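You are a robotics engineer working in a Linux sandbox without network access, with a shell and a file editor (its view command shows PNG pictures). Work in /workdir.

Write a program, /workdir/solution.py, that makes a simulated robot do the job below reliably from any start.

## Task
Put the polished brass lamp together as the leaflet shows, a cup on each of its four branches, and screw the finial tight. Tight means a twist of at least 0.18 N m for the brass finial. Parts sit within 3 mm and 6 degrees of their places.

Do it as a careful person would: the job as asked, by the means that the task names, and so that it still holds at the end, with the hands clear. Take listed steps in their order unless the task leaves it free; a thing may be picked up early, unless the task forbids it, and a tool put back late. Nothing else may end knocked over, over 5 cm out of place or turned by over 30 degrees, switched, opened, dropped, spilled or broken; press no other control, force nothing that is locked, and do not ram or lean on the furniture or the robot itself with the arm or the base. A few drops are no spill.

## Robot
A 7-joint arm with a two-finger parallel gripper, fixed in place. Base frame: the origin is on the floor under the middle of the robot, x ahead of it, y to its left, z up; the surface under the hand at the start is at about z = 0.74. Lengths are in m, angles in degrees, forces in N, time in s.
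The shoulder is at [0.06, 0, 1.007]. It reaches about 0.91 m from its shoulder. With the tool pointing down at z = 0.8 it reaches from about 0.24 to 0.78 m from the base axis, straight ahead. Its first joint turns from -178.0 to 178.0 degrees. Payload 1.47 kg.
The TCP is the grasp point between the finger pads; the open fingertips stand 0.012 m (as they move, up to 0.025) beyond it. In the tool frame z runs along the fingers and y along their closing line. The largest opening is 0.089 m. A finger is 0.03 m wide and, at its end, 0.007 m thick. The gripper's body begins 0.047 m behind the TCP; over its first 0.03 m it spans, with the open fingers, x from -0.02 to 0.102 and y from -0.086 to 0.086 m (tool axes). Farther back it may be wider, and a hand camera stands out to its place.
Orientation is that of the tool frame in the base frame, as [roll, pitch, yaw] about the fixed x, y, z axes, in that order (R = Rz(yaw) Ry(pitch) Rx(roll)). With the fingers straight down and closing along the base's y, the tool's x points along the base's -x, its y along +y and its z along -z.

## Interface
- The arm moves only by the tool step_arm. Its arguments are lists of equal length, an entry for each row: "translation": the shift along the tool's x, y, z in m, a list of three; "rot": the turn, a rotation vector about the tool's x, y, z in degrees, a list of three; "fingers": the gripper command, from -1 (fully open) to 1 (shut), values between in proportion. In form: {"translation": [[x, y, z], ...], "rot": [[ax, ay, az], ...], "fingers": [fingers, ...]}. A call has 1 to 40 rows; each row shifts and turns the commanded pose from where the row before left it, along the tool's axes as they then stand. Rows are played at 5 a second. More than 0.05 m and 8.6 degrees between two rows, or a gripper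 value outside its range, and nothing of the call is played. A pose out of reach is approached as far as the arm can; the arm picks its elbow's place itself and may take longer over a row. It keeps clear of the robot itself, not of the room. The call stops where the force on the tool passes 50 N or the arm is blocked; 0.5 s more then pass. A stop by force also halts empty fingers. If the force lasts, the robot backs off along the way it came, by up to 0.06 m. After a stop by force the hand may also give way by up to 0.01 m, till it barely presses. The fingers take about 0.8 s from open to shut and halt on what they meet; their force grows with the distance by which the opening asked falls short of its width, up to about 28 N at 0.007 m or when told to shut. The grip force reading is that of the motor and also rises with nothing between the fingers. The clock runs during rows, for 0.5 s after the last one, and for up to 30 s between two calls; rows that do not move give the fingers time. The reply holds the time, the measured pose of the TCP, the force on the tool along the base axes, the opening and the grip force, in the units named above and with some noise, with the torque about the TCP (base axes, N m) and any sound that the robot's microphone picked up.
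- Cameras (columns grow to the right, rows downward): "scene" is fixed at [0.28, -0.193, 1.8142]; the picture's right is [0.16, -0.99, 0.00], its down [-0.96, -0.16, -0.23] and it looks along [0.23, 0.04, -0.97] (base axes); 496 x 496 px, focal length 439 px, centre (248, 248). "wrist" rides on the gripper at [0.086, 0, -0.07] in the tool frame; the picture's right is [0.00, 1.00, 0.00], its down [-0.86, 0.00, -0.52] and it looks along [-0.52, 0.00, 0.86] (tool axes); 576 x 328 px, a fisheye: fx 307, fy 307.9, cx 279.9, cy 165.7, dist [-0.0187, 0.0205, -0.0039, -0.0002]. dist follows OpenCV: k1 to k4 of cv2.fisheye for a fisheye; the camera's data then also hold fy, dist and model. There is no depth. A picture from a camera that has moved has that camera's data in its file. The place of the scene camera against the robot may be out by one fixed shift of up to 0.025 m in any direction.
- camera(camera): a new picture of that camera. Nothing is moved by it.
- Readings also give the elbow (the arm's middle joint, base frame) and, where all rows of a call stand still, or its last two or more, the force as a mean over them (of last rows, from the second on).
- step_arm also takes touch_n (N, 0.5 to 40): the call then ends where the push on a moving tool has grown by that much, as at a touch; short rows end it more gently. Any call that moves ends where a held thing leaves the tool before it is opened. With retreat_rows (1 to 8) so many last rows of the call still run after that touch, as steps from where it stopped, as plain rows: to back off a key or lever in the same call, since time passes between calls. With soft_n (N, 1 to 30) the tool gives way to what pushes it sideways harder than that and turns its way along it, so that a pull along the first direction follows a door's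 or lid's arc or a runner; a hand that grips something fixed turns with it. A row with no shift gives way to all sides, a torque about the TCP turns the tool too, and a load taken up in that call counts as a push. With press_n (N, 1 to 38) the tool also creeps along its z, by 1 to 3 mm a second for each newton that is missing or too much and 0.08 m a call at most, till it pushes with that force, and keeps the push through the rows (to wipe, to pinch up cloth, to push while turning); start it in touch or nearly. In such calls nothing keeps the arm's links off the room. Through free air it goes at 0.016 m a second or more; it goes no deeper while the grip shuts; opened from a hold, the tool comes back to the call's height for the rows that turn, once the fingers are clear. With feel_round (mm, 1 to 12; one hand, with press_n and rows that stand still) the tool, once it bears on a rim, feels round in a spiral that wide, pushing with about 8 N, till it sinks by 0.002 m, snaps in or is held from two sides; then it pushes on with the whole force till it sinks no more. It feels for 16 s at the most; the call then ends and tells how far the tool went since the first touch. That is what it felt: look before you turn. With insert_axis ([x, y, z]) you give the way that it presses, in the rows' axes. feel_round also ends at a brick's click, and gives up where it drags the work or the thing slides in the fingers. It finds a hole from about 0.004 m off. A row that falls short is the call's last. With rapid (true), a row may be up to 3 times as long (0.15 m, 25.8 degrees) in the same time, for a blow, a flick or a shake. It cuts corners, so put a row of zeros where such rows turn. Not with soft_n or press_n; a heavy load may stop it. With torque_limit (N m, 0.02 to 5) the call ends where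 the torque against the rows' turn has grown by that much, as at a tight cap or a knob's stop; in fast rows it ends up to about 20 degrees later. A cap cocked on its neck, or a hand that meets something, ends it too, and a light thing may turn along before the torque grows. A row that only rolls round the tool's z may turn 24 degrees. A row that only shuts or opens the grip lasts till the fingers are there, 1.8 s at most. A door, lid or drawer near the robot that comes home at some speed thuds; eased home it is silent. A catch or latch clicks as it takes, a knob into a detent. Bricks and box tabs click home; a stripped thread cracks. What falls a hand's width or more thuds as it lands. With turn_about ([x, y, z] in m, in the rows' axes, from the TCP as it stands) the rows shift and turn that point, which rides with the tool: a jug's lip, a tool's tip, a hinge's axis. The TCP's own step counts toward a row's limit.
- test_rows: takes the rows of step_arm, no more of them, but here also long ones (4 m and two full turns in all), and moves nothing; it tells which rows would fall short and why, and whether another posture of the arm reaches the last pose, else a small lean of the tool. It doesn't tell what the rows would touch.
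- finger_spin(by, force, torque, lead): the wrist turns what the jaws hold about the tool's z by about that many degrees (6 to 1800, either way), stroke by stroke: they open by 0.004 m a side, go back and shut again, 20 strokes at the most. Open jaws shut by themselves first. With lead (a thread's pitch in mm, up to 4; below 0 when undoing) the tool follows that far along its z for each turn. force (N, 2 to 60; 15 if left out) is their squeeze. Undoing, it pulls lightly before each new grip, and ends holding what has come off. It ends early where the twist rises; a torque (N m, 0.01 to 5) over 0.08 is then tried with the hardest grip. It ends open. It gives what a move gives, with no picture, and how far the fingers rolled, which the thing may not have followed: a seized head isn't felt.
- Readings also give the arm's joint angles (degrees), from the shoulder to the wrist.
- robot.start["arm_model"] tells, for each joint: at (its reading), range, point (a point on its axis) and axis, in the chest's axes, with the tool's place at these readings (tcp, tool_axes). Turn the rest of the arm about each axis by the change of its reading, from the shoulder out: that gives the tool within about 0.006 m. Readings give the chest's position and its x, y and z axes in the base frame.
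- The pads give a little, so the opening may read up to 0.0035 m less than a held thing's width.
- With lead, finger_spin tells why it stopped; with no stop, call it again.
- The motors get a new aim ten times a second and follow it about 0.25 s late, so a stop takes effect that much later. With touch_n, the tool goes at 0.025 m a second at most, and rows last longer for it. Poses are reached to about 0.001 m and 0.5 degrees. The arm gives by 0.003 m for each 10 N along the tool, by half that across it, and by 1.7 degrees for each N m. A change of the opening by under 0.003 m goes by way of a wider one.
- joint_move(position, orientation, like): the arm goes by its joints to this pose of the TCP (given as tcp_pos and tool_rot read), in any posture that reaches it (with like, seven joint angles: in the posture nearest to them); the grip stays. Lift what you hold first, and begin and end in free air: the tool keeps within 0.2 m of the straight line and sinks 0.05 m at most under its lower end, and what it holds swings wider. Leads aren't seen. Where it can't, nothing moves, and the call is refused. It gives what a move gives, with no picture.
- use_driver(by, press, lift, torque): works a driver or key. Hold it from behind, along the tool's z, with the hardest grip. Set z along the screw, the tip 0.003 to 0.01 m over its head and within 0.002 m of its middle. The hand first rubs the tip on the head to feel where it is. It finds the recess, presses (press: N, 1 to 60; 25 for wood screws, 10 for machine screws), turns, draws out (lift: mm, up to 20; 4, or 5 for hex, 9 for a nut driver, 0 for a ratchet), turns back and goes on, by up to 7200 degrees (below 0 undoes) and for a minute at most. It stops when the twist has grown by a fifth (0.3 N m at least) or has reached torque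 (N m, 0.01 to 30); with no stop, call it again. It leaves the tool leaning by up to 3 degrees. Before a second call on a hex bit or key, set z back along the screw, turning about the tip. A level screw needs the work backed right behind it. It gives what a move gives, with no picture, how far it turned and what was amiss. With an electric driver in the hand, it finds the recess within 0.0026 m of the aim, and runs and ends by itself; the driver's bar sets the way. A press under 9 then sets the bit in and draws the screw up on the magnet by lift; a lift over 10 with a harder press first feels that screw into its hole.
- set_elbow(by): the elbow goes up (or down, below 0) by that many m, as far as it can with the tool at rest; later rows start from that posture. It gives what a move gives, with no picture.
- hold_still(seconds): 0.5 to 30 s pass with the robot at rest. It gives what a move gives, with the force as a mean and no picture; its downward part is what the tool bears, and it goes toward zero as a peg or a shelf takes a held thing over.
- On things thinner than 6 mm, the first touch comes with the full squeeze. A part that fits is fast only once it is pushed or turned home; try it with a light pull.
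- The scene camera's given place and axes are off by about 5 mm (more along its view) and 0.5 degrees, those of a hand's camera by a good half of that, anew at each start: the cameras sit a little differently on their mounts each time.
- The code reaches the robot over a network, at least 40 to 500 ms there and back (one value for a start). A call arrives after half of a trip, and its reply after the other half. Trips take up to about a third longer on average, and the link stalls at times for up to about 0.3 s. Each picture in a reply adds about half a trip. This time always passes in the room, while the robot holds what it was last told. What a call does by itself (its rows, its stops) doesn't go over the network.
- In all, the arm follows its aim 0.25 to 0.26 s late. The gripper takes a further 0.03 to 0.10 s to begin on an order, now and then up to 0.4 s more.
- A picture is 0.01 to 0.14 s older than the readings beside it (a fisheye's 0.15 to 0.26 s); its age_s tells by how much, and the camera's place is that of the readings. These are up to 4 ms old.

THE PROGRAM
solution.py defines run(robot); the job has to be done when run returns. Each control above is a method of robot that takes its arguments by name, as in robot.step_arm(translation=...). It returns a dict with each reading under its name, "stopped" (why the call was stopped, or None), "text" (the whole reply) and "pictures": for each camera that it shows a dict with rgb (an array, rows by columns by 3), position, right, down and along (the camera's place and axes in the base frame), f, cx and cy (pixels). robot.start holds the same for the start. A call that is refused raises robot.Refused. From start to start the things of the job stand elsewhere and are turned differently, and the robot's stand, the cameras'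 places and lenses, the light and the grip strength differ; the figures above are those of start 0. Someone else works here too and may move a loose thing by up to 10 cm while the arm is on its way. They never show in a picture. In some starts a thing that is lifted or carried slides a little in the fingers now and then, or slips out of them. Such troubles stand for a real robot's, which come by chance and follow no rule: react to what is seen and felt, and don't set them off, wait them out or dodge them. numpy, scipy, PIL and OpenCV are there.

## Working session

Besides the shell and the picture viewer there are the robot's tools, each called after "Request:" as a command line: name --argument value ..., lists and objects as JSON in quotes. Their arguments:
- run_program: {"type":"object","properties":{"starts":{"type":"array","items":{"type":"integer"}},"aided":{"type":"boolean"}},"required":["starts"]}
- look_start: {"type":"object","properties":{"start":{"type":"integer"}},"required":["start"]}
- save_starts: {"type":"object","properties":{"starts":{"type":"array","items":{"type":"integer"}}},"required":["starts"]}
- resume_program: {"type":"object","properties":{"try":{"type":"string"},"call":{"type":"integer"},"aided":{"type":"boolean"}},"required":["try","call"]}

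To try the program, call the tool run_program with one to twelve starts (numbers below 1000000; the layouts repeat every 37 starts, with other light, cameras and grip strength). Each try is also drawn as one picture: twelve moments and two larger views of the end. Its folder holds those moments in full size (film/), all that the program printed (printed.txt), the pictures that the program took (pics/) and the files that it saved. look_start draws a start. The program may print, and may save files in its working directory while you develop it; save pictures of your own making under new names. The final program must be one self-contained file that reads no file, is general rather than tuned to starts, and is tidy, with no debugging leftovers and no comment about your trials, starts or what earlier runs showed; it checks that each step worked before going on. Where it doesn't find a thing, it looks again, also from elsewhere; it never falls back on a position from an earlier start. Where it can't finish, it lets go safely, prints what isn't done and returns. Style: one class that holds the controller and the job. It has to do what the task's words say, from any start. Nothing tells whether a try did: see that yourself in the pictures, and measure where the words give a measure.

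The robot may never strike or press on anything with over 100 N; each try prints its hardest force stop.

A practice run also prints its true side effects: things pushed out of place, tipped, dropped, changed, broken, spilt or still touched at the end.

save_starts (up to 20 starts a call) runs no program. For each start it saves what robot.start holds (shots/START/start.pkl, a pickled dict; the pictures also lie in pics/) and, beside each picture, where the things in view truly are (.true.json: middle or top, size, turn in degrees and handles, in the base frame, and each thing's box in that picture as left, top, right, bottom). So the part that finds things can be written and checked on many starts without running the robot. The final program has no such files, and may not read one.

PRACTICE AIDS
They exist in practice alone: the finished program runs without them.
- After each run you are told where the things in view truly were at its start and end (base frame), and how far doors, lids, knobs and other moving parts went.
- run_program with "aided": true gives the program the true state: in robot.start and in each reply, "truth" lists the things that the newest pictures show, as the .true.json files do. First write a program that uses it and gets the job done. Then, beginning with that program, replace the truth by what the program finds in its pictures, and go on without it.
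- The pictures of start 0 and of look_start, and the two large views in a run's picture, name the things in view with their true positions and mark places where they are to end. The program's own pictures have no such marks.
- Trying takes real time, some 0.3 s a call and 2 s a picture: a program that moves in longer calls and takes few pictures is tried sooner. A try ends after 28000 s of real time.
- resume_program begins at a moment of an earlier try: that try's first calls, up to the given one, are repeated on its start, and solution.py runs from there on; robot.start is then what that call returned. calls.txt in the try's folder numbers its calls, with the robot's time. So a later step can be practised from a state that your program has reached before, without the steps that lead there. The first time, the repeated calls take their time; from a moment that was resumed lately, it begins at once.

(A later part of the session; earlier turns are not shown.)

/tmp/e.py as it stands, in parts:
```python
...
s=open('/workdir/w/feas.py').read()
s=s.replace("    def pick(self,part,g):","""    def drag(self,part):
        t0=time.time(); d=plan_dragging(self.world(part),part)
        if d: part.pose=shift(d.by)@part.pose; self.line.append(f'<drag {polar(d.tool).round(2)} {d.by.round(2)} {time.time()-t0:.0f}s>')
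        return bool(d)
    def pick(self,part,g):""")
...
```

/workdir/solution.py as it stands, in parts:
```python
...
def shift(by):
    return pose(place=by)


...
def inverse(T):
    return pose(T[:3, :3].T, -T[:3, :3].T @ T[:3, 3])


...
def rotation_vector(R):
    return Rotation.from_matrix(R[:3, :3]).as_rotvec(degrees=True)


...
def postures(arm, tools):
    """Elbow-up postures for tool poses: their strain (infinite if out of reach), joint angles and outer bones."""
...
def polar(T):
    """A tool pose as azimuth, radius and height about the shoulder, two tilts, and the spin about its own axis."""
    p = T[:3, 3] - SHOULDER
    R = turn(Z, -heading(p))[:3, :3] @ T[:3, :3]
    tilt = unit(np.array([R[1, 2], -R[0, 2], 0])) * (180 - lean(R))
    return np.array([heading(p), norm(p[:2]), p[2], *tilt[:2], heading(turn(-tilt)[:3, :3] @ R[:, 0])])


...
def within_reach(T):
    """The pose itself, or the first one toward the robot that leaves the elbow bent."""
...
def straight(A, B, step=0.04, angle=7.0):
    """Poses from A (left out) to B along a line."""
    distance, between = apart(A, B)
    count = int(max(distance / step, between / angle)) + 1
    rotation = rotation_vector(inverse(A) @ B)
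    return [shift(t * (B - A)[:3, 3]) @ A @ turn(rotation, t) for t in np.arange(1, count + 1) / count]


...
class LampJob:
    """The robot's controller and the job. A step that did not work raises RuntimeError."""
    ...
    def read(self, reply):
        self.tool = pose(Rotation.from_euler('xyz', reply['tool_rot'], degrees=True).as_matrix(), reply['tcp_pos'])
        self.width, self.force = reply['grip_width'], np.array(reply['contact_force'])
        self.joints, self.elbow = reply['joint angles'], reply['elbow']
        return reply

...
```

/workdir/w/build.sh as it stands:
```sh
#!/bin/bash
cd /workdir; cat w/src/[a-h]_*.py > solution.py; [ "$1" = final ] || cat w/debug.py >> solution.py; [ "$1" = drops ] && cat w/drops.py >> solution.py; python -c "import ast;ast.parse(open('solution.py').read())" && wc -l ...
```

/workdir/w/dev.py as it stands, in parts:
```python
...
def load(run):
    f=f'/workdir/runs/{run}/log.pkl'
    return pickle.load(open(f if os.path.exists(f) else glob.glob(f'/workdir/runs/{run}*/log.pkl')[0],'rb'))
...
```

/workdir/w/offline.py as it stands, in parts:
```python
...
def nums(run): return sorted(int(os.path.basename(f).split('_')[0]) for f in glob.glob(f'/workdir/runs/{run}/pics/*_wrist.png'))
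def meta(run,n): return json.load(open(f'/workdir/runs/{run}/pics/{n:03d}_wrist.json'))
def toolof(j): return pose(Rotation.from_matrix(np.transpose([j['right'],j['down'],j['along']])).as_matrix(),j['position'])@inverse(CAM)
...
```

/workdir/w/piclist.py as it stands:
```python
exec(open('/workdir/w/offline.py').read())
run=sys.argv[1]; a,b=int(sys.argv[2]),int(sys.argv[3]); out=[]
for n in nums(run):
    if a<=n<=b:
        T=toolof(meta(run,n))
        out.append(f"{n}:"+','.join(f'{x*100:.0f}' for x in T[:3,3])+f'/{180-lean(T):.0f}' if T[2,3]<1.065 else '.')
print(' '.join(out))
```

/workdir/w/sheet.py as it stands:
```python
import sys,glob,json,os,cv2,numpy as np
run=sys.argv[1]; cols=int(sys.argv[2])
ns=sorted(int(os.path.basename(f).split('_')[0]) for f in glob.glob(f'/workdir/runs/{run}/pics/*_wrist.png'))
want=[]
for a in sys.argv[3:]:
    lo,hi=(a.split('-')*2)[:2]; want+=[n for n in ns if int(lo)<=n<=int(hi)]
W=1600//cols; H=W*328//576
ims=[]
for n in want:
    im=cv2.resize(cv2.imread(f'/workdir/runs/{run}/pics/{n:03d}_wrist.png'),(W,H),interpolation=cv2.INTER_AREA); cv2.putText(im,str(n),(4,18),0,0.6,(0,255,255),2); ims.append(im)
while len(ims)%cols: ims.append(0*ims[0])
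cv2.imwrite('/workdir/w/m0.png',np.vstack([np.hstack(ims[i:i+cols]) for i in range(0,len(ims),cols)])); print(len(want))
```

Request:
run_program --starts '[124,125,126,127,128,129,130,131,132,133,134,135]' --aided false

```text
start 124: the program ran to its end; ended at 1573 s after 715 calls; force stops 0; side effects: none; picture: runs/027_start124/film.png
truly, at the start (base frame, m): lamp foot middle [0.483, -0.001, 0.862], turned -91.0 degrees; vase stem middle [0.373, 0.182, 0.763], turned -6.0 degrees; brass collar middle [0.309, 0.373, 0.748], turned -106.0 degrees; large oil dish middle [0.496, 0.169, 0.753], turned 89.0 degrees; beaded stem middle [0.309, 0.236, 0.759], turned 104.0 degrees; branch ring middle [0.572, 0.348, 0.75], turned 113.0 degrees; slim stem middle [0.39, 0.405, 0.755], turned -134.0 degrees; small oil dish middle [0.328, -0.045, 0.75], turned 61.0 degrees; lamp branch middle [0.612, -0.011, 0.763], turned 103.0 degrees; oil cup middle [0.504, -0.335, 0.754], turned -43.0 degrees; lamp branch middle [0.433, -0.44, 0.763], turned -13.0 degrees; oil cup middle [0.261, -0.364, 0.754], turned 23.0 degrees; lamp branch middle [0.462, -0.184, 0.778], turned -82.0 degrees; oil cup middle [0.237, -0.156, 0.754], turned 48.0 degrees; lamp branch middle [0.411, -0.136, 0.77], turned 87.0 degrees; oil cup middle [0.409, -0.331, 0.754], turned -93.0 degrees
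truly, at the end (base frame, m): lamp foot middle [0.483, -0.001, 0.862], turned -90.0 degrees; large oil dish middle [0.483, -0.002, 0.849], turned 7.0 degrees; branch ring middle [0.482, -0.002, 0.91], turned 125.0 degrees; small oil dish middle [0.483, -0.002, 0.96], turned 112.0 degrees; lamp branch middle [0.533, 0.033, 0.926], turned 35.0 degrees; oil cup middle [0.539, -0.083, 0.936], turned -24.0 degrees; lamp branch middle [0.432, -0.037, 0.926], turned -145.0 degrees; oil cup middle [0.563, 0.055, 0.936], turned 88.0 degrees; lamp branch middle [0.518, -0.052, 0.926], turned -55.0 degrees; oil cup middle [0.426, 0.079, 0.936], turned 82.0 degrees; lamp branch middle [0.447, 0.048, 0.926], turned 125.0 degrees; oil cup middle [0.401, -0.058, 0.936], turned -56.0 degrees; brass finial middle [0.483, -0.001, 1.0], turned 8.0 degrees; leaflet middle [0.761, -0.062, 0.873], turned -95.0 degrees; branch stand middle [0.49, -0.2, 0.756], turned -90.0 degrees
Trouble: the hand met something on its way to the large dish
Trouble: the branch ring has slipped out of the fingers
Trouble: the branch has slipped out of the fingers
The lamp is assembled.

start 125: the program ran to its end; ended at 1196 s after 601 calls; force stops 0; side effects: none; picture: runs/027_start125/film.png
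truly, at the start (base frame, m): lamp foot middle [0.537, -0.084, 0.862], turned 96.0 degrees; vase stem middle [0.387, -0.087, 0.763], turned -79.0 degrees; brass collar middle [0.576, 0.238, 0.748], turned -2.0 degrees; large oil dish middle [0.366, 0.073, 0.753], turned 84.0 degrees; beaded stem middle [0.36, 0.331, 0.759], turned -109.0 degrees; branch ring middle [0.383, 0.207, 0.75], turned -145.0 degrees; slim stem middle [0.314, -0.038, 0.755], turned -28.0 degrees; small oil dish middle [0.364, -0.217, 0.75], turned -86.0 degrees; lamp branch middle [0.592, -0.408, 0.757], turned -125.0 degrees; oil cup middle [0.595, -0.471, 0.754], turned 25.0 degrees; lamp branch middle [0.562, -0.54, 0.763], turned -178.0 degrees; oil cup middle [0.311, -0.099, 0.754], turned -87.0 degrees; lamp branch middle [0.574, -0.257, 0.763], turned 1.0 degrees; oil cup middle [0.438, -0.549, 0.754], turned 159.0 degrees; lamp branch middle [0.295, -0.34, 0.763], turned -105.0 degrees; oil cup middle [0.443, -0.475, 0.754], turned -101.0 degrees
truly, at the end (base frame, m): lamp foot middle [0.537, -0.084, 0.862], turned 96.0 degrees; large oil dish middle [0.537, -0.084, 0.849], turned 128.0 degrees; branch ring middle [0.537, -0.083, 0.91], turned -65.0 degrees; small oil dish middle [0.538, -0.083, 0.96], turned -83.0 degrees; lamp branch middle [0.564, -0.139, 0.926], turned -65.0 degrees; oil cup middle [0.626, -0.041, 0.936], turned 67.0 degrees; lamp branch middle [0.511, -0.028, 0.926], turned 115.0 degrees; oil cup middle [0.495, 0.006, 0.936], turned -96.0 degrees; lamp branch middle [0.593, -0.057, 0.926], turned 25.0 degrees; oil cup middle [0.579, -0.172, 0.936], turned -161.0 degrees; lamp branch middle [0.482, -0.109, 0.926], turned -155.0 degrees; oil cup middle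 [0.448, -0.125, 0.936], turned -75.0 degrees; brass finial middle [0.537, -0.084, 1.0], turned -106.0 degrees; leaflet middle [0.746, -0.016, 0.873], turned -90.0 degrees; branch stand middle [0.54, -0.35, 0.756], turned -90.0 degrees
Trouble: the vase stem is not where it was seen
The lamp is assembled.

start 126: the program ran to its end; ended at 1283 s after 641 calls; force stops 0; side effects: none; picture: runs/027_start126/film.png
truly, at the start (base frame, m): lamp foot middle [0.539, -0.186, 0.862], turned -89.0 degrees; vase stem middle [0.578, 0.17, 0.763], turned 70.0 degrees; brass collar middle [0.475, 0.213, 0.748], turned 20.0 degrees; large oil dish middle [0.399, 0.063, 0.753], turned -16.0 degrees; beaded stem middle [0.543, -0.066, 0.759], turned 154.0 degrees; branch ring middle [0.629, 0.029, 0.75], turned 54.0 degrees; slim stem middle [0.653, -0.065, 0.755], turned 112.0 degrees; small oil dish middle [0.386, -0.169, 0.75], turned -119.0 degrees; lamp branch middle [0.396, -0.565, 0.763], turned 10.0 degrees; oil cup middle [0.551, -0.469, 0.754], turned -150.0 degrees; lamp branch middle [0.645, -0.213, 0.763], turned 94.0 degrees; oil cup middle [0.381, -0.298, 0.754], turned -154.0 degrees; lamp branch middle [0.647, -0.453, 0.763], turned 100.0 degrees; oil cup middle [0.306, -0.275, 0.754], turned 17.0 degrees; lamp branch middle [0.545, -0.553, 0.763], turned -160.0 degrees; oil cup middle [0.453, -0.482, 0.754], turned 83.0 degrees
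truly, at the end (base frame, m): lamp foot middle [0.512, -0.171, 0.862], turned -89.0 degrees; large oil dish middle [0.512, -0.17, 0.849], turned -112.0 degrees; branch ring middle [0.512, -0.17, 0.91], turned 91.0 degrees; small oil dish middle [0.511, -0.171, 0.96], turned 91.0 degrees; lamp branch middle [0.574, -0.169, 0.926], turned 1.0 degrees; oil cup middle [0.414, -0.172, 0.936], turned -133.0 degrees; lamp branch middle [0.451, -0.172, 0.926], turned -179.0 degrees; oil cup middle [0.509, -0.072, 0.936], turned -108.0 degrees; lamp branch middle [0.514, -0.232, 0.926], turned -89.0 degrees; oil cup middle [0.611, -0.167, 0.936], turned 49.0 degrees; lamp branch middle [0.511, -0.109, 0.926], turned 91.0 degrees; oil cup middle [0.515, -0.269, 0.936], turned 85.0 degrees; brass finial middle [0.512, -0.171, 1.0], turned -51.0 degrees; branch stand middle [0.54, -0.35, 0.756], turned -90.0 degrees; leaflet middle [0.814, -0.123, 0.873], turned -86.0 degrees
Trouble: the lamp is not where it was seen
The lamp is assembled.

start 127: the program ran to its end; ended at 1521 s after 650 calls; force stops 0; side effects: none; picture: runs/027_start127/film.png
truly, at the start (base frame, m): lamp foot middle [0.549, -0.033, 0.862], turned -90.0 degrees; vase stem middle [0.376, 0.037, 0.763], turned 12.0 degrees; brass collar middle [0.52, 0.389, 0.748], turned 137.0 degrees; large oil dish middle [0.402, 0.235, 0.753], turned 125.0 degrees; beaded stem middle [0.576, 0.301, 0.759], turned -174.0 degrees; branch ring middle [0.38, 0.427, 0.75], turned -95.0 degrees; slim stem middle [0.554, 0.177, 0.755], turned -72.0 degrees; small oil dish middle [0.402, -0.065, 0.75], turned -81.0 degrees; lamp branch middle [0.662, -0.1, 0.763], turned -90.0 degrees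; oil cup middle [0.435, -0.512, 0.754], turned -116.0 degrees; lamp branch middle [0.321, -0.399, 0.763], turned -94.0 degrees; oil cup middle [0.773, -0.355, 0.754], turned -74.0 degrees; lamp branch middle [0.51, -0.166, 0.763], turned -177.0 degrees; oil cup middle [0.473, -0.397, 0.754], turned 102.0 degrees; lamp branch middle [0.683, -0.325, 0.763], turned 28.0 degrees; oil cup middle [0.643, -0.511, 0.754], turned -99.0 degrees
truly, at the end (base frame, m): lamp foot middle [0.549, -0.033, 0.862], turned -91.0 degrees; large oil dish middle [0.549, -0.034, 0.849], turned -177.0 degrees; branch ring middle [0.55, -0.033, 0.91], turned 122.0 degrees; small oil dish middle [0.549, -0.034, 0.96], turned -22.0 degrees; lamp branch middle [0.517, 0.019, 0.926], turned 122.0 degrees; oil cup middle [0.603, -0.116, 0.936], turned -69.0 degrees; lamp branch middle [0.583, -0.085, 0.926], turned -58.0 degrees; oil cup middle [0.498, 0.05, 0.936], turned -72.0 degrees; lamp branch middle [0.498, -0.066, 0.926], turned -148.0 degrees; oil cup middle [0.633, 0.02, 0.936], turned 149.0 degrees; lamp branch middle [0.602, 0.0, 0.926], turned 32.0 degrees; oil cup middle [0.467, -0.085, 0.936], turned -66.0 degrees; brass finial middle [0.549, -0.033, 1.0], turned 133.0 degrees; leaflet middle [0.792, 0.033, 0.873], turned -92.0 degrees; branch stand middle [0.54, -0.25, 0.756], turned -90.0 degrees
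Trouble: the branch ring has slipped out of the fingers
The lamp is assembled.

start 128: the program ran to its end; ended at 1228 s after 580 calls; force stops 0; side effects: none; picture: runs/027_start128/film.png
truly, at the start (base frame, m): lamp foot middle [0.514, 0.091, 0.862], turned -147.0 degrees; vase stem middle [0.452, 0.286, 0.763], turned 143.0 degrees; brass collar middle [0.363, 0.297, 0.748], turned 11.0 degrees; large oil dish middle [0.416, 0.507, 0.753], turned -16.0 degrees; beaded stem middle [0.291, 0.537, 0.759], turned 68.0 degrees; branch ring middle [0.664, 0.401, 0.75], turned -147.0 degrees; slim stem middle [0.266, 0.298, 0.755], turned -145.0 degrees; small oil dish middle [0.316, -0.048, 0.75], turned -120.0 degrees; lamp branch middle [0.551, -0.195, 0.763], turned -180.0 degrees; oil cup middle [0.289, -0.209, 0.754], turned 147.0 degrees; lamp branch middle [0.372, 0.144, 0.763], turned -88.0 degrees; oil cup middle [0.363, -0.4, 0.754], turned -144.0 degrees; lamp branch middle [0.444, -0.209, 0.748], turned 168.0 degrees; oil cup middle [0.399, -0.288, 0.754], turned 136.0 degrees; lamp branch middle [0.559, -0.107, 0.78], turned -90.0 degrees; oil cup middle [0.678, -0.232, 0.754], turned 10.0 degrees
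truly, at the end (base frame, m): lamp foot middle [0.514, 0.09, 0.862], turned -147.0 degrees; vase stem middle [0.514, 0.09, 0.797], turned -172.0 degrees; large oil dish middle [0.513, 0.09, 0.849], turned 8.0 degrees; beaded stem middle [0.514, 0.09, 0.881], turned 89.0 degrees; branch ring middle [0.514, 0.09, 0.91], turned 128.0 degrees; slim stem middle [0.513, 0.09, 0.935], turned -174.0 degrees; small oil dish middle [0.514, 0.09, 0.96], turned -91.0 degrees; lamp branch middle [0.563, 0.128, 0.926], turned 38.0 degrees; oil cup middle [0.454, 0.169, 0.936], turned -175.0 degrees; lamp branch middle [0.477, 0.139, 0.926], turned 128.0 degrees; oil cup middle [0.592, 0.151, 0.936], turned -61.0 degrees; lamp branch middle [0.466, 0.053, 0.926], turned -142.0 degrees; oil cup middle [0.574, 0.013, 0.936], turned 175.0 degrees; lamp branch middle [0.552, 0.042, 0.926], turned -52.0 degrees; oil cup middle [0.436, 0.03, 0.936], turned 33.0 degrees; brass finial middle [0.514, 0.09, 1.0], turned 104.0 degrees
The lamp is assembled.

start 129: the program ran to its end; ended at 1505 s after 748 calls; force stops 0; side effects: none; picture: runs/027_start129/film.png
truly, at the start (base frame, m): lamp foot middle [0.484, 0.402, 0.862], turned -39.0 degrees; vase stem middle [0.39, 0.211, 0.763], turned -139.0 degrees; brass collar middle [0.047, 0.486, 0.748], turned -144.0 degrees; large oil dish middle [0.285, 0.477, 0.753], turned -25.0 degrees; beaded stem middle [0.225, 0.67, 0.759], turned -113.0 degrees; branch ring middle [0.128, 0.549, 0.75], turned 114.0 degrees; slim stem middle [0.379, 0.566, 0.755], turned 170.0 degrees; small oil dish middle [0.157, 0.362, 0.75], turned -123.0 degrees; lamp branch middle [0.374, 0.272, 0.763], turned -125.0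 degrees; oil cup middle [0.514, 0.124, 0.754], turned 3.0 degrees; lamp branch middle [0.663, 0.174, 0.78], turned -23.0 degrees; oil cup middle [0.545, 0.023, 0.754], turned -132.0 degrees; lamp branch middle [0.681, 0.217, 0.78], turned -23.0 degrees; oil cup middle [0.615, -0.04, 0.754], turned -173.0 degrees; lamp branch middle [0.807, 0.266, 0.763], turned -37.0 degrees; oil cup middle [0.793, 0.078, 0.754], turned -147.0 degrees
truly, at the end (base frame, m): lamp foot middle [0.482, 0.404, 0.862], turned -41.0 degrees; large oil dish middle [0.482, 0.405, 0.849], turned -130.0 degrees; branch ring middle [0.482, 0.405, 0.91], turned -4.0 degrees; small oil dish middle [0.482, 0.405, 0.96], turned -157.0 degrees; lamp branch middle [0.478, 0.344, 0.926], turned -94.0 degrees; oil cup middle [0.489, 0.504, 0.936], turned -77.0 degrees; lamp branch middle [0.544, 0.401, 0.926], turned -4.0 degrees; oil cup middle [0.581, 0.398, 0.936], turned 13.0 degrees; lamp branch middle [0.421, 0.409, 0.926], turned 176.0 degrees; oil cup middle [0.384, 0.412, 0.936], turned -125.0 degrees; lamp branch middle [0.486, 0.467, 0.926], turned 86.0 degrees; oil cup middle [0.476, 0.307, 0.936], turned -106.0 degrees; brass finial middle [0.482, 0.404, 1.0], turned 149.0 degrees; leaflet middle [0.631, 0.585, 0.873], turned -43.0 degrees
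Trouble: the collar has slipped out of the fingers
Trouble: the branch ring has slipped out of the fingers
Trouble: the branch has slipped out of the fingers
The lamp is assembled.

start 130: the program ran to its end; ended at 1183 s after 569 calls; force stops 0; side effects: none; picture: runs/027_start130/film.png
truly, at the start (base frame, m): lamp foot middle [0.534, 0.005, 0.862], turned -95.0 degrees; vase stem middle [0.375, 0.11, 0.763], turned -76.0 degrees; brass collar middle [0.336, 0.335, 0.748], turned 135.0 degrees; large oil dish middle [0.482, 0.281, 0.753], turned -148.0 degrees; beaded stem middle [0.39, 0.461, 0.759], turned 78.0 degrees; branch ring middle [0.657, 0.257, 0.75], turned -86.0 degrees; slim stem middle [0.504, 0.155, 0.755], turned -110.0 degrees; small oil dish middle [0.348, -0.005, 0.75], turned -122.0 degrees; lamp branch middle [0.667, -0.209, 0.763], turned -74.0 degrees; oil cup middle [0.457, -0.444, 0.754], turned -175.0 degrees; lamp branch middle [0.328, -0.236, 0.763], turned -22.0 degrees; oil cup middle [0.55, -0.421, 0.754], turned -153.0 degrees; lamp branch middle [0.672, -0.313, 0.763], turned 32.0 degrees; oil cup middle [0.354, -0.435, 0.754], turned -179.0 degrees; lamp branch middle [0.663, 0.056, 0.763], turned 62.0 degrees; oil cup middle [0.453, -0.325, 0.754], turned 145.0 degrees
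truly, at the end (base frame, m): lamp foot middle [0.534, 0.005, 0.862], turned -95.0 degrees; large oil dish middle [0.534, 0.004, 0.849], turned -101.0 degrees; branch ring middle [0.535, 0.005, 0.91], turned -42.0 degrees; small oil dish middle [0.535, 0.005, 0.96], turned -121.0 degrees; lamp branch middle [0.489, 0.046, 0.926], turned 138.0 degrees; oil cup middle [0.607, -0.061, 0.936], turned -144.0 degrees; lamp branch middle [0.493, -0.04, 0.926], turned -132.0 degrees; oil cup middle [0.601, 0.078, 0.936], turned -103.0 degrees; lamp branch middle [0.58, -0.036, 0.926], turned -42.0 degrees; oil cup middle [0.461, 0.07, 0.936], turned -119.0 degrees; lamp branch middle [0.576, 0.051, 0.926], turned 48.0 degrees; oil cup middle [0.468, -0.068, 0.936], turned -166.0 degrees; brass finial middle [0.534, 0.005, 1.0], turned 151.0 degrees; branch stand middle [0.54, -0.2, 0.756], turned -90.0 degrees; leaflet middle [0.84, 0.053, 0.873], turned -86.0 degrees
The lamp is assembled.

start 131: the program ran to its end; ended at 507 s after 333 calls; force stops 0; side effects: none; picture: runs/027_start131/film.png
truly, at the start (base frame, m): lamp foot middle [0.537, -0.079, 0.862], turned 176.0 degrees; vase stem middle [0.432, 0.063, 0.763], turned -12.0 degrees; brass collar middle [0.347, 0.426, 0.748], turned -170.0 degrees; large oil dish middle [0.452, 0.217, 0.753], turned -123.0 degrees; beaded stem middle [0.6, 0.375, 0.759], turned -161.0 degrees; branch ring middle [0.64, 0.16, 0.75], turned -28.0 degrees; slim stem middle [0.316, 0.323, 0.755], turned -56.0 degrees; small oil dish middle [0.39, -0.108, 0.75], turned 81.0 degrees; lamp branch middle [0.284, -0.125, 0.763], turned 88.0 degrees; oil cup middle [0.732, -0.367, 0.754], turned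 119.0 degrees; lamp branch middle [0.301, -0.233, 0.763], turned -71.0 degrees; oil cup middle [0.444, -0.52, 0.754], turned 154.0 degrees; lamp branch middle [0.308, -0.018, 0.763], turned 88.0 degrees; oil cup middle [0.381, -0.283, 0.754], turned 67.0 degrees; lamp branch middle [0.644, -0.309, 0.751], turned -107.0 degrees; oil cup middle [0.431, -0.405, 0.754], turned -165.0 degrees
truly, at the end (base frame, m): lamp foot middle [0.537, -0.079, 0.862], turned 176.0 degrees; large oil dish middle [0.537, -0.08, 0.849], turned -97.0 degrees; branch ring middle [0.537, -0.08, 0.91], turned 29.0 degrees; slim stem middle [0.316, 0.323, 0.755], turned -56.0 degrees; small oil dish middle [0.39, -0.108, 0.75], turned 81.0 degrees; lamp branch middle [0.284, -0.125, 0.763], turned 88.0 degrees; oil cup middle [0.732, -0.367, 0.754], turned 119.0 degrees; lamp branch middle [0.301, -0.233, 0.763], turned -71.0 degrees; oil cup middle [0.444, -0.52, 0.754], turned 154.0 degrees; lamp branch middle [0.308, -0.018, 0.763], turned 88.0 degrees; oil cup middle [0.381, -0.283, 0.754], turned 67.0 degrees; lamp branch middle [0.644, -0.309, 0.751], turned -107.0 degrees; oil cup middle [0.431, -0.405, 0.754], turned -165.0 degrees; brass finial middle [0.388, -0.008, 0.77], turned -158.0 degrees; branch stand middle [0.539, -0.257, 0.756], turned -88.0 degrees
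 its aim
Trouble: the arm fell short of its aim
Trouble: the arm fell short of its aim
Trouble: the arm fell short of its aim
Trouble: the arm fell short of its aim
Trouble: the arm fell short of its aim
Trouble: the arm fell short of its aim
Trouble: the arm fell short of its aim
Trouble: the arm fell short of its aim
Trouble: the arm fell short of its aim
Trouble: the arm fell short of its aim
Trouble: the arm fell short of its aim
Trouble: the arm fell short of its aim
Trouble: the arm fell short of its aim
Trouble: the arm fell short of its aim
Trouble: the arm fell short of its aim
Trouble: the arm fell short of its aim
Trouble: the arm fell short of its aim
Trouble: the arm fell short of its aim
Trouble: the arm fell short of its aim
Trouble: the arm fell short of its aim
Trouble: the arm fell short of its aim
Trouble: the arm fell short of its aim
Trouble: the arm fell short of its aim
Trouble: the arm fell short of its aim
Trouble: the arm fell short of its aim
Trouble: the arm fell short of its aim
Trouble: the arm fell short of its aim
Trouble: the arm fell short of its aim
Trouble: the arm fell short of its aim
Trouble: the arm fell short of its aim
Trouble: the arm fell short of its aim
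Trouble: the arm fell short of its aim
Trouble: the arm fell short of its aim
Trouble: the arm fell short of its aim
Trouble: the arm fell short of its aim
Trouble: the arm fell short of its aim
Trouble: the arm fell short of its aim
Trouble: the arm fell short of its aim
Trouble: the arm fell short of its aim
Trouble: the arm fell short of its aim
Trouble: the arm fell short of its aim
Trouble: the arm fell short of its aim
Trouble: the arm fell short of its aim
Trouble: the arm fell short of its aim
Trouble: the arm fell short of its aim
Trouble: the arm fell short of its aim
Trouble: the arm fell short of its aim
Trouble: the arm fell short of its aim
Trouble: the arm fell short of its aim
Trouble: the arm fell short of its aim
Trouble: the arm fell short of its aim
Trouble: the arm fell short of its aim
Trouble: the arm fell short of its aim
Trouble: the arm fell short of its aim
Trouble: the arm fell short of its aim
Trouble: the arm fell short of its aim
Trouble: the arm fell short of its aim
Not done: branch not on the lamp, branch not on the lamp, branch not on the lamp, branch not on the lamp, slim stem not on the lamp, small dish not on the lamp, finial not on the lamp, cup not on the lamp, cup not on the lamp, cup not on the lamp, cup not on the lamp

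start 132: the program ran to its end; ended at 1720 s after 767 calls; force stops 0; side effects: none; picture: runs/027_start132/film.png
truly, at the start (base frame, m): lamp foot middle [0.444, -0.07, 0.862], turned 159.0 degrees; vase stem middle [0.615, -0.157, 0.763], turned 39.0 degrees; brass collar middle [0.577, 0.203, 0.748], turned -77.0 degrees; large oil dish middle [0.401, 0.123, 0.753], turned 176.0 degrees; beaded stem middle [0.546, 0.123, 0.759], turned -36.0 degrees; branch ring middle [0.741, 0.074, 0.75], turned 166.0 degrees; slim stem middle [0.589, -0.227, 0.755], turned -161.0 degrees; small oil dish middle [0.313, -0.295, 0.75], turned -4.0 degrees; lamp branch middle [0.434, -0.391, 0.773], turned -167.0 degrees; oil cup middle [0.376, -0.52, 0.754], turned 3.0 degrees; lamp branch middle [0.56, -0.277, 0.763], turned -171.0 degrees; oil cup middle [0.309, -0.527, 0.754], turned -70.0 degrees; lamp branch middle [0.556, -0.445, 0.77], turned 165.0 degrees; oil cup middle [0.488, -0.665, 0.754], turned -15.0 degrees; lamp branch middle [0.68, -0.494, 0.763], turned 114.0 degrees; oil cup middle [0.603, -0.53, 0.754], turned -144.0 degrees
truly, at the end (base frame, m): lamp foot middle [0.443, -0.07, 0.862], turned 159.0 degrees; large oil dish middle [0.443, -0.071, 0.849], turned 112.0 degrees; small oil dish middle [0.444, -0.07, 0.96], turned 24.0 degrees; lamp branch middle [0.417, -0.014, 0.926], turned 115.0 degrees; oil cup middle [0.484, -0.16, 0.937], turned 17.0 degrees; lamp branch middle [0.469, -0.126, 0.926], turned -65.0 degrees; oil cup middle [0.533, -0.029, 0.936], turned -16.0 degrees; lamp branch middle [0.387, -0.095, 0.926], turned -155.0 degrees; oil cup middle [0.353, -0.11, 0.936], turned 27.0 degrees; lamp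 branch middle [0.499, -0.045, 0.926], turned 25.0 degrees; oil cup middle [0.402, 0.019, 0.936], turned -123.0 degrees; brass finial middle [0.443, -0.07, 1.0], turned 69.0 degrees
Trouble: the finial is not where it was seen
Trouble: the finial is not where it was seen
Trouble: the finial is not where it was seen
Trouble: a part is not seen in its place on the lamp
The lamp is assembled.

start 133: the program ran to its end; ended at 1189 s after 581 calls; force stops 0; side effects: none; picture: runs/027_start133/film.png
truly, at the start (base frame, m): lamp foot middle [0.541, -0.114, 0.862], turned -84.0 degrees; vase stem middle [0.394, 0.271, 0.763], turned 42.0 degrees; brass collar middle [0.614, 0.037, 0.748], turned -170.0 degrees; large oil dish middle [0.432, 0.143, 0.753], turned -87.0 degrees; beaded stem middle [0.362, -0.009, 0.759], turned -176.0 degrees; branch ring middle [0.609, 0.178, 0.75], turned 94.0 degrees; slim stem middle [0.525, 0.008, 0.755], turned -179.0 degrees; small oil dish middle [0.359, -0.228, 0.75], turned -47.0 degrees; lamp branch middle [0.482, -0.337, 0.779], turned 14.0 degrees; oil cup middle [0.363, -0.374, 0.754], turned -82.0 degrees; lamp branch middle [0.663, -0.269, 0.763], turned -108.0 degrees; oil cup middle [0.414, -0.457, 0.754], turned -154.0 degrees; lamp branch middle [0.371, -0.103, 0.763], turned 117.0 degrees; oil cup middle [0.355, -0.564, 0.754], turned 101.0 degrees; lamp branch middle [0.603, -0.387, 0.763], turned 170.0 degrees; oil cup middle [0.696, -0.442, 0.754], turned 59.0 degrees
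truly, at the end (base frame, m): lamp foot middle [0.541, -0.114, 0.862], turned -84.0 degrees; large oil dish middle [0.541, -0.113, 0.849], turned 158.0 degrees; branch ring middle [0.542, -0.114, 0.91], turned 128.0 degrees; small oil dish middle [0.541, -0.113, 0.96], turned -36.0 degrees; lamp branch middle [0.59, -0.077, 0.926], turned 38.0 degrees; oil cup middle [0.602, -0.192, 0.936], turned -60.0 degrees; lamp branch middle [0.579, -0.163, 0.926], turned -52.0 degrees; oil cup middle [0.464, -0.175, 0.936], turned -114.0 degrees; lamp branch middle [0.493, -0.152, 0.926], turned -142.0 degrees; oil cup middle [0.619, -0.054, 0.936], turned 155.0 degrees; lamp branch middle [0.504, -0.066, 0.926], turned 128.0 degrees; oil cup middle [0.481, -0.036, 0.936], turned 83.0 degrees; brass finial middle [0.541, -0.114, 1.0], turned -134.0 degrees; leaflet middle [0.8, -0.064, 0.873], turned -90.0 degrees; branch stand middle [0.54, -0.3, 0.756], turned -90.0 degrees
The lamp is assembled.

start 134: the program ran to its end; ended at 1374 s after 627 calls; force stops 0; side effects: none; picture: runs/027_start134/film.png
truly, at the start (base frame, m): lamp foot middle [0.555, 0.01, 0.862], turned 5.0 degrees; vase stem middle [0.485, 0.314, 0.763], turned -36.0 degrees; brass collar middle [0.487, 0.452, 0.748], turned -97.0 degrees; large oil dish middle [0.627, 0.208, 0.753], turned 124.0 degrees; beaded stem middle [0.717, -0.038, 0.759], turned -48.0 degrees; branch ring middle [0.419, 0.1, 0.75], turned 8.0 degrees; slim stem middle [0.641, 0.337, 0.755], turned 144.0 degrees; small oil dish middle [0.389, -0.006, 0.75], turned -49.0 degrees; lamp branch middle [0.522, -0.279, 0.763], turned -1.0 degrees; oil cup middle [0.748, -0.303, 0.754], turned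 -84.0 degrees; lamp branch middle [0.706, -0.197, 0.767], turned 60.0 degrees; oil cup middle [0.457, -0.202, 0.754], turned 52.0 degrees; lamp branch middle [0.515, -0.378, 0.763], turned 125.0 degrees; oil cup middle [0.441, -0.363, 0.754], turned -90.0 degrees; lamp branch middle [0.616, -0.429, 0.763], turned -80.0 degrees; oil cup middle [0.381, -0.222, 0.754], turned -17.0 degrees
truly, at the end (base frame, m): lamp foot middle [0.555, 0.01, 0.862], turned 5.0 degrees; large oil dish middle [0.554, 0.011, 0.849], turned 36.0 degrees; small oil dish middle [0.555, 0.011, 0.96], turned 12.0 degrees; lamp branch middle [0.594, 0.058, 0.926], turned 50.0 degrees; oil cup middle [0.479, 0.074, 0.936], turned -49.0 degrees; lamp branch middle [0.602, -0.028, 0.926], turned -40.0 degrees; oil cup middle [0.492, -0.065, 0.936], turned 88.0 degrees; lamp branch middle [0.515, -0.036, 0.926], turned -130.0 degrees; oil cup middle [0.617, 0.087, 0.936], turned -40.0 degrees; lamp branch middle [0.507, 0.05, 0.926], turned 140.0 degrees; oil cup middle [0.63, -0.052, 0.936], turned 4.0 degrees; brass finial middle [0.555, 0.01, 1.0], turned 123.0 degrees; branch stand middle [0.603, -0.179, 0.756], turned -90.0 degrees; leaflet middle [0.882, 0.047, 0.873], turned -97.0 degrees
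Trouble: the slim stem is not where it was seen
The lamp is assembled.

start 135: the program ran to its end; ended at 1303 s after 656 calls; force stops 0; side effects: none; picture: runs/027_start135/film.png
truly, at the start (base frame, m): lamp foot middle [0.449, 0.312, 0.862], turned 47.0 degrees; vase stem middle [0.225, 0.321, 0.763], turned -58.0 degrees; brass collar middle [0.349, 0.567, 0.748], turned -9.0 degrees; large oil dish middle [0.298, 0.407, 0.753], turned -138.0 degrees; beaded stem middle [0.12, 0.638, 0.759], turned -150.0 degrees; branch ring middle [0.468, 0.503, 0.75], turned -157.0 degrees; slim stem middle [0.406, 0.468, 0.755], turned 71.0 degrees; small oil dish middle [0.337, 0.22, 0.75], turned 55.0 degrees; lamp branch middle [0.622, 0.386, 0.763], turned -54.0 degrees; oil cup middle [0.468, 0.138, 0.754], turned 122.0 degrees; lamp branch middle [0.824, 0.14, 0.763], turned 69.0 degrees; oil cup middle [0.418, 0.071, 0.754], turned 146.0 degrees; lamp branch middle [0.685, -0.038, 0.763], turned -32.0 degrees; oil cup middle [0.617, -0.079, 0.754], turned 0.0 degrees; lamp branch middle [0.715, 0.041, 0.763], turned -39.0 degrees; oil cup middle [0.774, 0.328, 0.754], turned -57.0 degrees
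truly, at the end (base frame, m): lamp foot middle [0.449, 0.312, 0.862], turned 47.0 degrees; large oil dish middle [0.45, 0.311, 0.849], turned -82.0 degrees; branch ring middle [0.45, 0.312, 0.91], turned -89.0 degrees; small oil dish middle [0.449, 0.312, 0.96], turned 129.0 degrees; lamp branch middle [0.511, 0.312, 0.926], turned 1.0 degrees; oil cup middle [0.451, 0.213, 0.936], turned -117.0 degrees; lamp branch middle [0.451, 0.25, 0.926], turned -89.0 degrees; oil cup middle [0.548, 0.313, 0.936], turned 166.0 degrees; lamp branch middle [0.449, 0.373, 0.926], turned 91.0 degrees; oil cup middle [0.448, 0.41, 0.936], turned 61.0 degrees; lamp branch middle [0.388, 0.311, 0.926], turned -179.0 degrees; oil cup middle [0.351, 0.31, 0.936], turned -86.0 degrees; brass finial middle [0.449, 0.312, 1.0], turned -77.0 degrees; branch stand middle [0.629, 0.205, 0.756], turned -45.0 degrees; leaflet middle [0.647, 0.582, 0.873], turned -49.0 degrees
Trouble: the beaded stem has slipped out of the fingers
The lamp is assembled.
```

```bash
cd /workdir; cp solution.py w/solution_027.py; uniq -c runs/027_start131/printed.txt | cut -c1-200; sed -n 215,250p runs/027_start131/calls.txt | tr '\n' ';'; echo; python w/piclist.py 027_start131 150 900; ls runs/027_start131/film; grep -v "step_arm\|camera" runs/027_start132/calls.txt | tr '\n' ';'; python w/piclist.py 027_start132 450 900
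```

```text
      1 Trouble: the vase stem is not where it was seen
     82 Trouble: the arm fell short of its aim
      1 Not done: branch not on the lamp, branch not on the lamp, branch not on the lamp, branch not on the lamp, slim stem not on the lamp, small dish not on the lamp, finial not on the lamp, cup not
215 367.9 s step_arm;216 368.8 s step_arm;217 370.5 s step_arm;218 372.4 s step_arm;219 372.8 s camera;220 380.1 s step_arm;221 380.5 s camera;222 381.4 s step_arm;223 382.8 s step_arm;224 383.1 s camera;225 384.0 s step_arm;226 384.8 s step_arm;227 385.6 s step_arm;228 386.9 s step_arm;229 400.3 s step_arm;230 401.0 s step_arm;231 404.2 s step_arm;232 405.6 s step_arm;233 406.8 s step_arm;234 408.3 s step_arm;235 409.2 s step_arm;236 410.4 s step_arm;237 410.8 s camera;238 412.9 s step_arm;239 415.2 s step_arm;240 415.6 s camera;241 418.8 s step_arm;242 419.1 s camera;243 422.4 s step_arm;244 422.7 s camera;245 425.9 s step_arm;246 426.3 s camera;247 429.5 s step_arm;248 435.5 s step_arm;249 435.9 s camera;250 439.4 s step_arm;
150:54,-8,103/0 153:54,-8,101/1 171:55,-11,87/42 175:45,22,84/0 177:45,22,78/0 184:45,22,86/0 187:54,-8,104/0 190:54,-8,103/0 207:56,-4,90/42 211:60,37,83/0 213:60,37,79/0 218:60,37,87/0 221:54,-8,105/0 224:54,-8,103/1 240:55,-11,93/42 243:64,16,83/0 246:64,16,77/0 253:64,16,85/0 255:53,-8,103/1 258:54,-8,101/1 273:55,-5,95/42 . . . . 286:65,-32,83/8
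00_0s.png
01_23s.png
02_40s.png
03_82s.png
04_107s.png
05_150s.png
06_180s.png
07_231s.png
08_291s.png
09_365s.png
10_430s.png
11_507s.png
2 5.2 s joint_move;245 477.5 s set_elbow;431 856.7 s joint_move;471 943.3 s joint_move;519 1041.3 s joint_move;620 1256.8 s joint_move;695 1479.3 s finger_spin;696 1540.7 s finger_spin;697 1575.3 s finger_spin;452:44,-7,102/1 463:44,-7,102/0 . . . . 476:45,-7,103/0 . . . . . . . . . . . . . . . . 517:44,-7,103/0 . . . . . . . . . . . . . . . . . . . . 567:44,-7,103/0 . . . . . . . . . . . . . . . . . . 613:48,-65,84/28 615:49,-66,78/28 622:49,-66,86/28 624:35,-11,101/29 627:35,-11,98/30 636:33,-11,99/30 639:59,-52,84/20 641:60,-53,78/20 648:60,-53,86/20 651:40,2,101/21 654:40,2,97/21 664:38,3,99/21 . . . . . . . . . . . . . . . . . . . . 713:45,-28,83/0 715:46,-28,79/0 722:46,-28,86/0 724:44,-7,105/0 728:44,-7,103/0 . . . . 748:44,-7,103/0 . . . . 770:37,-52,83/0 772:38,-52,78/0 779:38,-52,86/0 781:49,-16,101/3 784:48,-16,97/3 793:49,-16,100/3 797:31,-53,83/0 799:31,-53,78/0 806:31,-53,86/0 808:54,-3,101/3 811:53,-3,97/4 819:54,-3,100/4 . . . .
```

View /workdir/runs/027_start131/film.png

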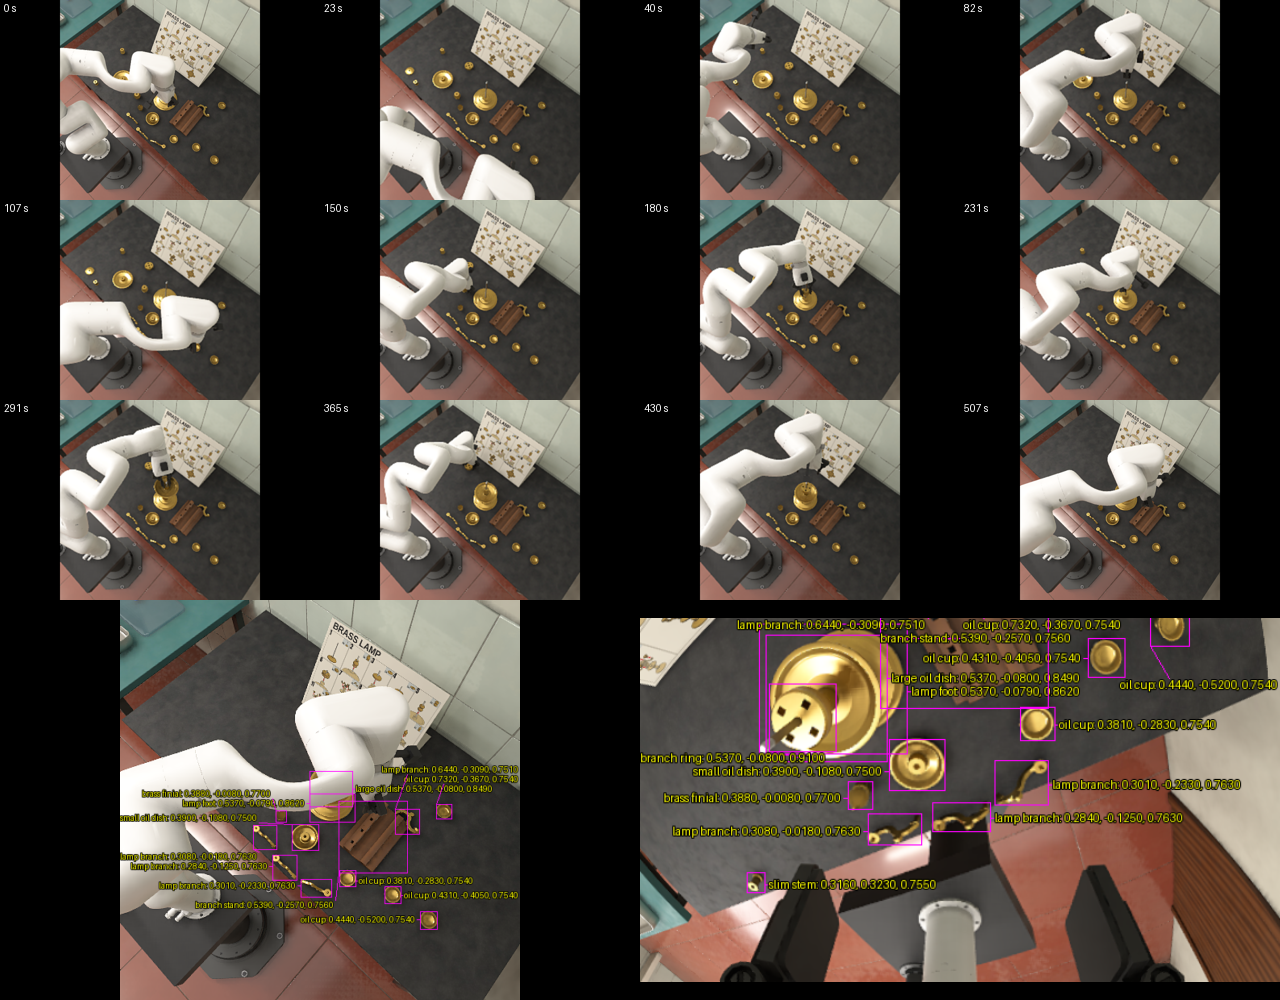

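```bash
cd /workdir; sed -n 247,256p runs/027_start131/calls.txt | tr '\n' ';'; python - <<'E'
exec(open('/workdir/w/offline.py').read())
run='027_start131'
for n in nums(run):
    if 270<=n: print(n,polar(toolof(meta(run,n))).round(2))
print(pickle.load(open('/workdir/shots/0/start.pkl','rb'))['arm_model']['range'])
E
python w/sheet.py 027_start132 4 463-476 508-517 567 713-748; w/build.sh final; cat >> solution.py <<'E'


def run(robot):
    job = LampJob(robot)
    print(robot.start['text'])
    print(polar(job.tool).round(3), postures(job.arm, [job.tool])[:2])
    aim = within_reach(shift(Z * max(1.13 - job.tool[2, 3], 0)) @ job.tool)
    path = [job.tool] + straight(job.tool, aim)
    steps = [inverse(a) @ b for a, b in zip(path, path[1:])]
    rows = dict(translation=[s[:3, 3].tolist() for s in steps], rot=[rotation_vector(s).tolist() for s in steps], fingers=[-1] * len(steps))
    print(robot.test_rows(**rows)['text'])
    print(robot.step_arm(**rows)['text'])
    raise ValueError('probe only')
E
```

```text
247 429.5 s step_arm;248 435.5 s step_arm;249 435.9 s camera;250 439.4 s step_arm;251 440.2 s step_arm;252 440.9 s step_arm;253 441.7 s step_arm;254 442.5 s step_arm;255 443.2 s step_arm;256 444.0 s step_arm;273 [ -5.41   0.49  -0.06 -41.68   8.13  78.95]
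276 [ -9.51   0.48   0.1   -0.05  -0.15 134.76]
278 [-9.53  0.48  0.1  -0.29  0.14 44.98]
280 [ -9.51   0.48   0.1    0.09   0.22 -44.99]
282 [  -9.53    0.48    0.1     0.15   -0.21 -134.99]
286 [-28.52   0.67  -0.17  -6.16   5.4  -16.85]
[[-175.0, 175.0], [-116.0, 118.0], [-175.0, 175.0], [-3.0, 181.0], [-175.0, 175.0], [-95.0, 178.0], [-175.0, 175.0]]
22
1744 solution.py
```

Request:
resume_program --try "027_start131" --call 251 --aided true

```text
start 131: the program crashed; ended at 443 s after 2 calls; force stops 0; side effects: none; picture: runs/028_start131/film.png
truly, at the start (base frame, m): lamp foot middle [0.537, -0.079, 0.862], turned 176.0 degrees; vase stem middle [0.432, 0.063, 0.763], turned -12.0 degrees; brass collar middle [0.347, 0.426, 0.748], turned -170.0 degrees; large oil dish middle [0.452, 0.217, 0.753], turned -123.0 degrees; beaded stem middle [0.6, 0.375, 0.759], turned -161.0 degrees; branch ring middle [0.64, 0.16, 0.75], turned -28.0 degrees; slim stem middle [0.316, 0.323, 0.755], turned -56.0 degrees; small oil dish middle [0.39, -0.108, 0.75], turned 81.0 degrees; lamp branch middle [0.284, -0.125, 0.763], turned 88.0 degrees; oil cup middle [0.732, -0.367, 0.754], turned 119.0 degrees; lamp branch middle [0.301, -0.233, 0.763], turned -71.0 degrees; oil cup middle [0.444, -0.52, 0.754], turned 154.0 degrees; lamp branch middle [0.308, -0.018, 0.763], turned 88.0 degrees; oil cup middle [0.381, -0.283, 0.754], turned 67.0 degrees; lamp branch middle [0.644, -0.309, 0.751], turned -107.0 degrees; oil cup middle [0.431, -0.405, 0.754], turned -165.0 degrees
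truly, at the end (base frame, m): lamp foot middle [0.537, -0.079, 0.862], turned 176.0 degrees; large oil dish middle [0.537, -0.08, 0.849], turned -97.0 degrees; beaded stem middle [0.537, -0.08, 0.881], turned 82.0 degrees; branch ring middle [0.537, -0.08, 0.91], turned 29.0 degrees; slim stem middle [0.316, 0.323, 0.755], turned -56.0 degrees; small oil dish middle [0.39, -0.108, 0.75], turned 81.0 degrees; lamp branch middle [0.284, -0.125, 0.763], turned 88.0 degrees; oil cup middle [0.732, -0.367, 0.754], turned 119.0 degrees; lamp branch middle [0.301, -0.233, 0.763], turned -71.0 degrees; oil cup middle [0.444, -0.52, 0.754], turned 154.0 degrees; lamp branch middle [0.308, -0.018, 0.763], turned 88.0 degrees; oil cup middle [0.381, -0.283, 0.754], turned 67.0 degrees; lamp branch middle [0.644, -0.309, 0.751], turned -107.0 degrees; oil cup middle [0.431, -0.405, 0.754], turned -165.0 degrees; brass finial middle [0.388, -0.008, 0.77], turned -158.0 degrees; branch stand middle [0.539, -0.257, 0.756], turned -88.0 degrees
t: 440.2
tcp_pos: [0.6439, -0.3137, 0.8149]
tool_rot: [168.9, 10.2, -47.4]
contact_force: [0.0, 0.1, -0.4]
wrist_torque: [0.01, 0.01, -0.01]
grip_width: 0.084
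finger_force: 0.1
joint angles: [-22.2, 75.0, -18.7, 22.4, 10.7, 96.8, 17.1]
elbow: [0.3265, -0.1272, 1.0351]
out of reach, approached as far as the arm can: row 1 (row 1: the arm is stretched; short by 0.009 m and 0.0 degrees)
joints allow a turn about the tool's z of: [160.0, -200.0]
chest position: [0.0001, 0.0, 1.007]
chest axes: [[1.0, 0.0, 0.0], [0.0, 1.0, 0.0], [0.0, 0.0, 1.0]]
[-28.247   0.663  -0.192  -7.236  13.175 -18.159] (array([inf]), array([[-2.57400142e+01,  7.08692510e+01, -6.70736547e-02,
         2.90017770e+01, -6.54838835e+00,  9.35376523e+01,
         2.09911246e+01]]))
every row is in reach
t: 442.8
tcp_pos: [0.5171, -0.2524, 1.1298]
tool_rot: [168.8, 9.9, -47.4]
contact_force: [0.3, 0.0, -0.5]
wrist_torque: [0.04, -0.01, 0.03]
grip_width: 0.0888
finger_force: 0.0
joint angles: [-13.8, 28.8, -20.6, 50.9, 1.5, 114.2, 13.9]
elbow: [0.2372, -0.0616, 1.2382]
joints allow a turn about the tool's z of: [170.0, -200.0]
chest position: [0.0002, 0.0, 1.007]
chest axes: [[1.0, 0.0, -0.0001], [0.0, 1.0, 0.0], [0.0001, 0.0, 1.0]]
Traceback (most recent call last):
  File "solution.py", line 1757, in run
    raise ValueError('probe only')
ValueError: probe only
```

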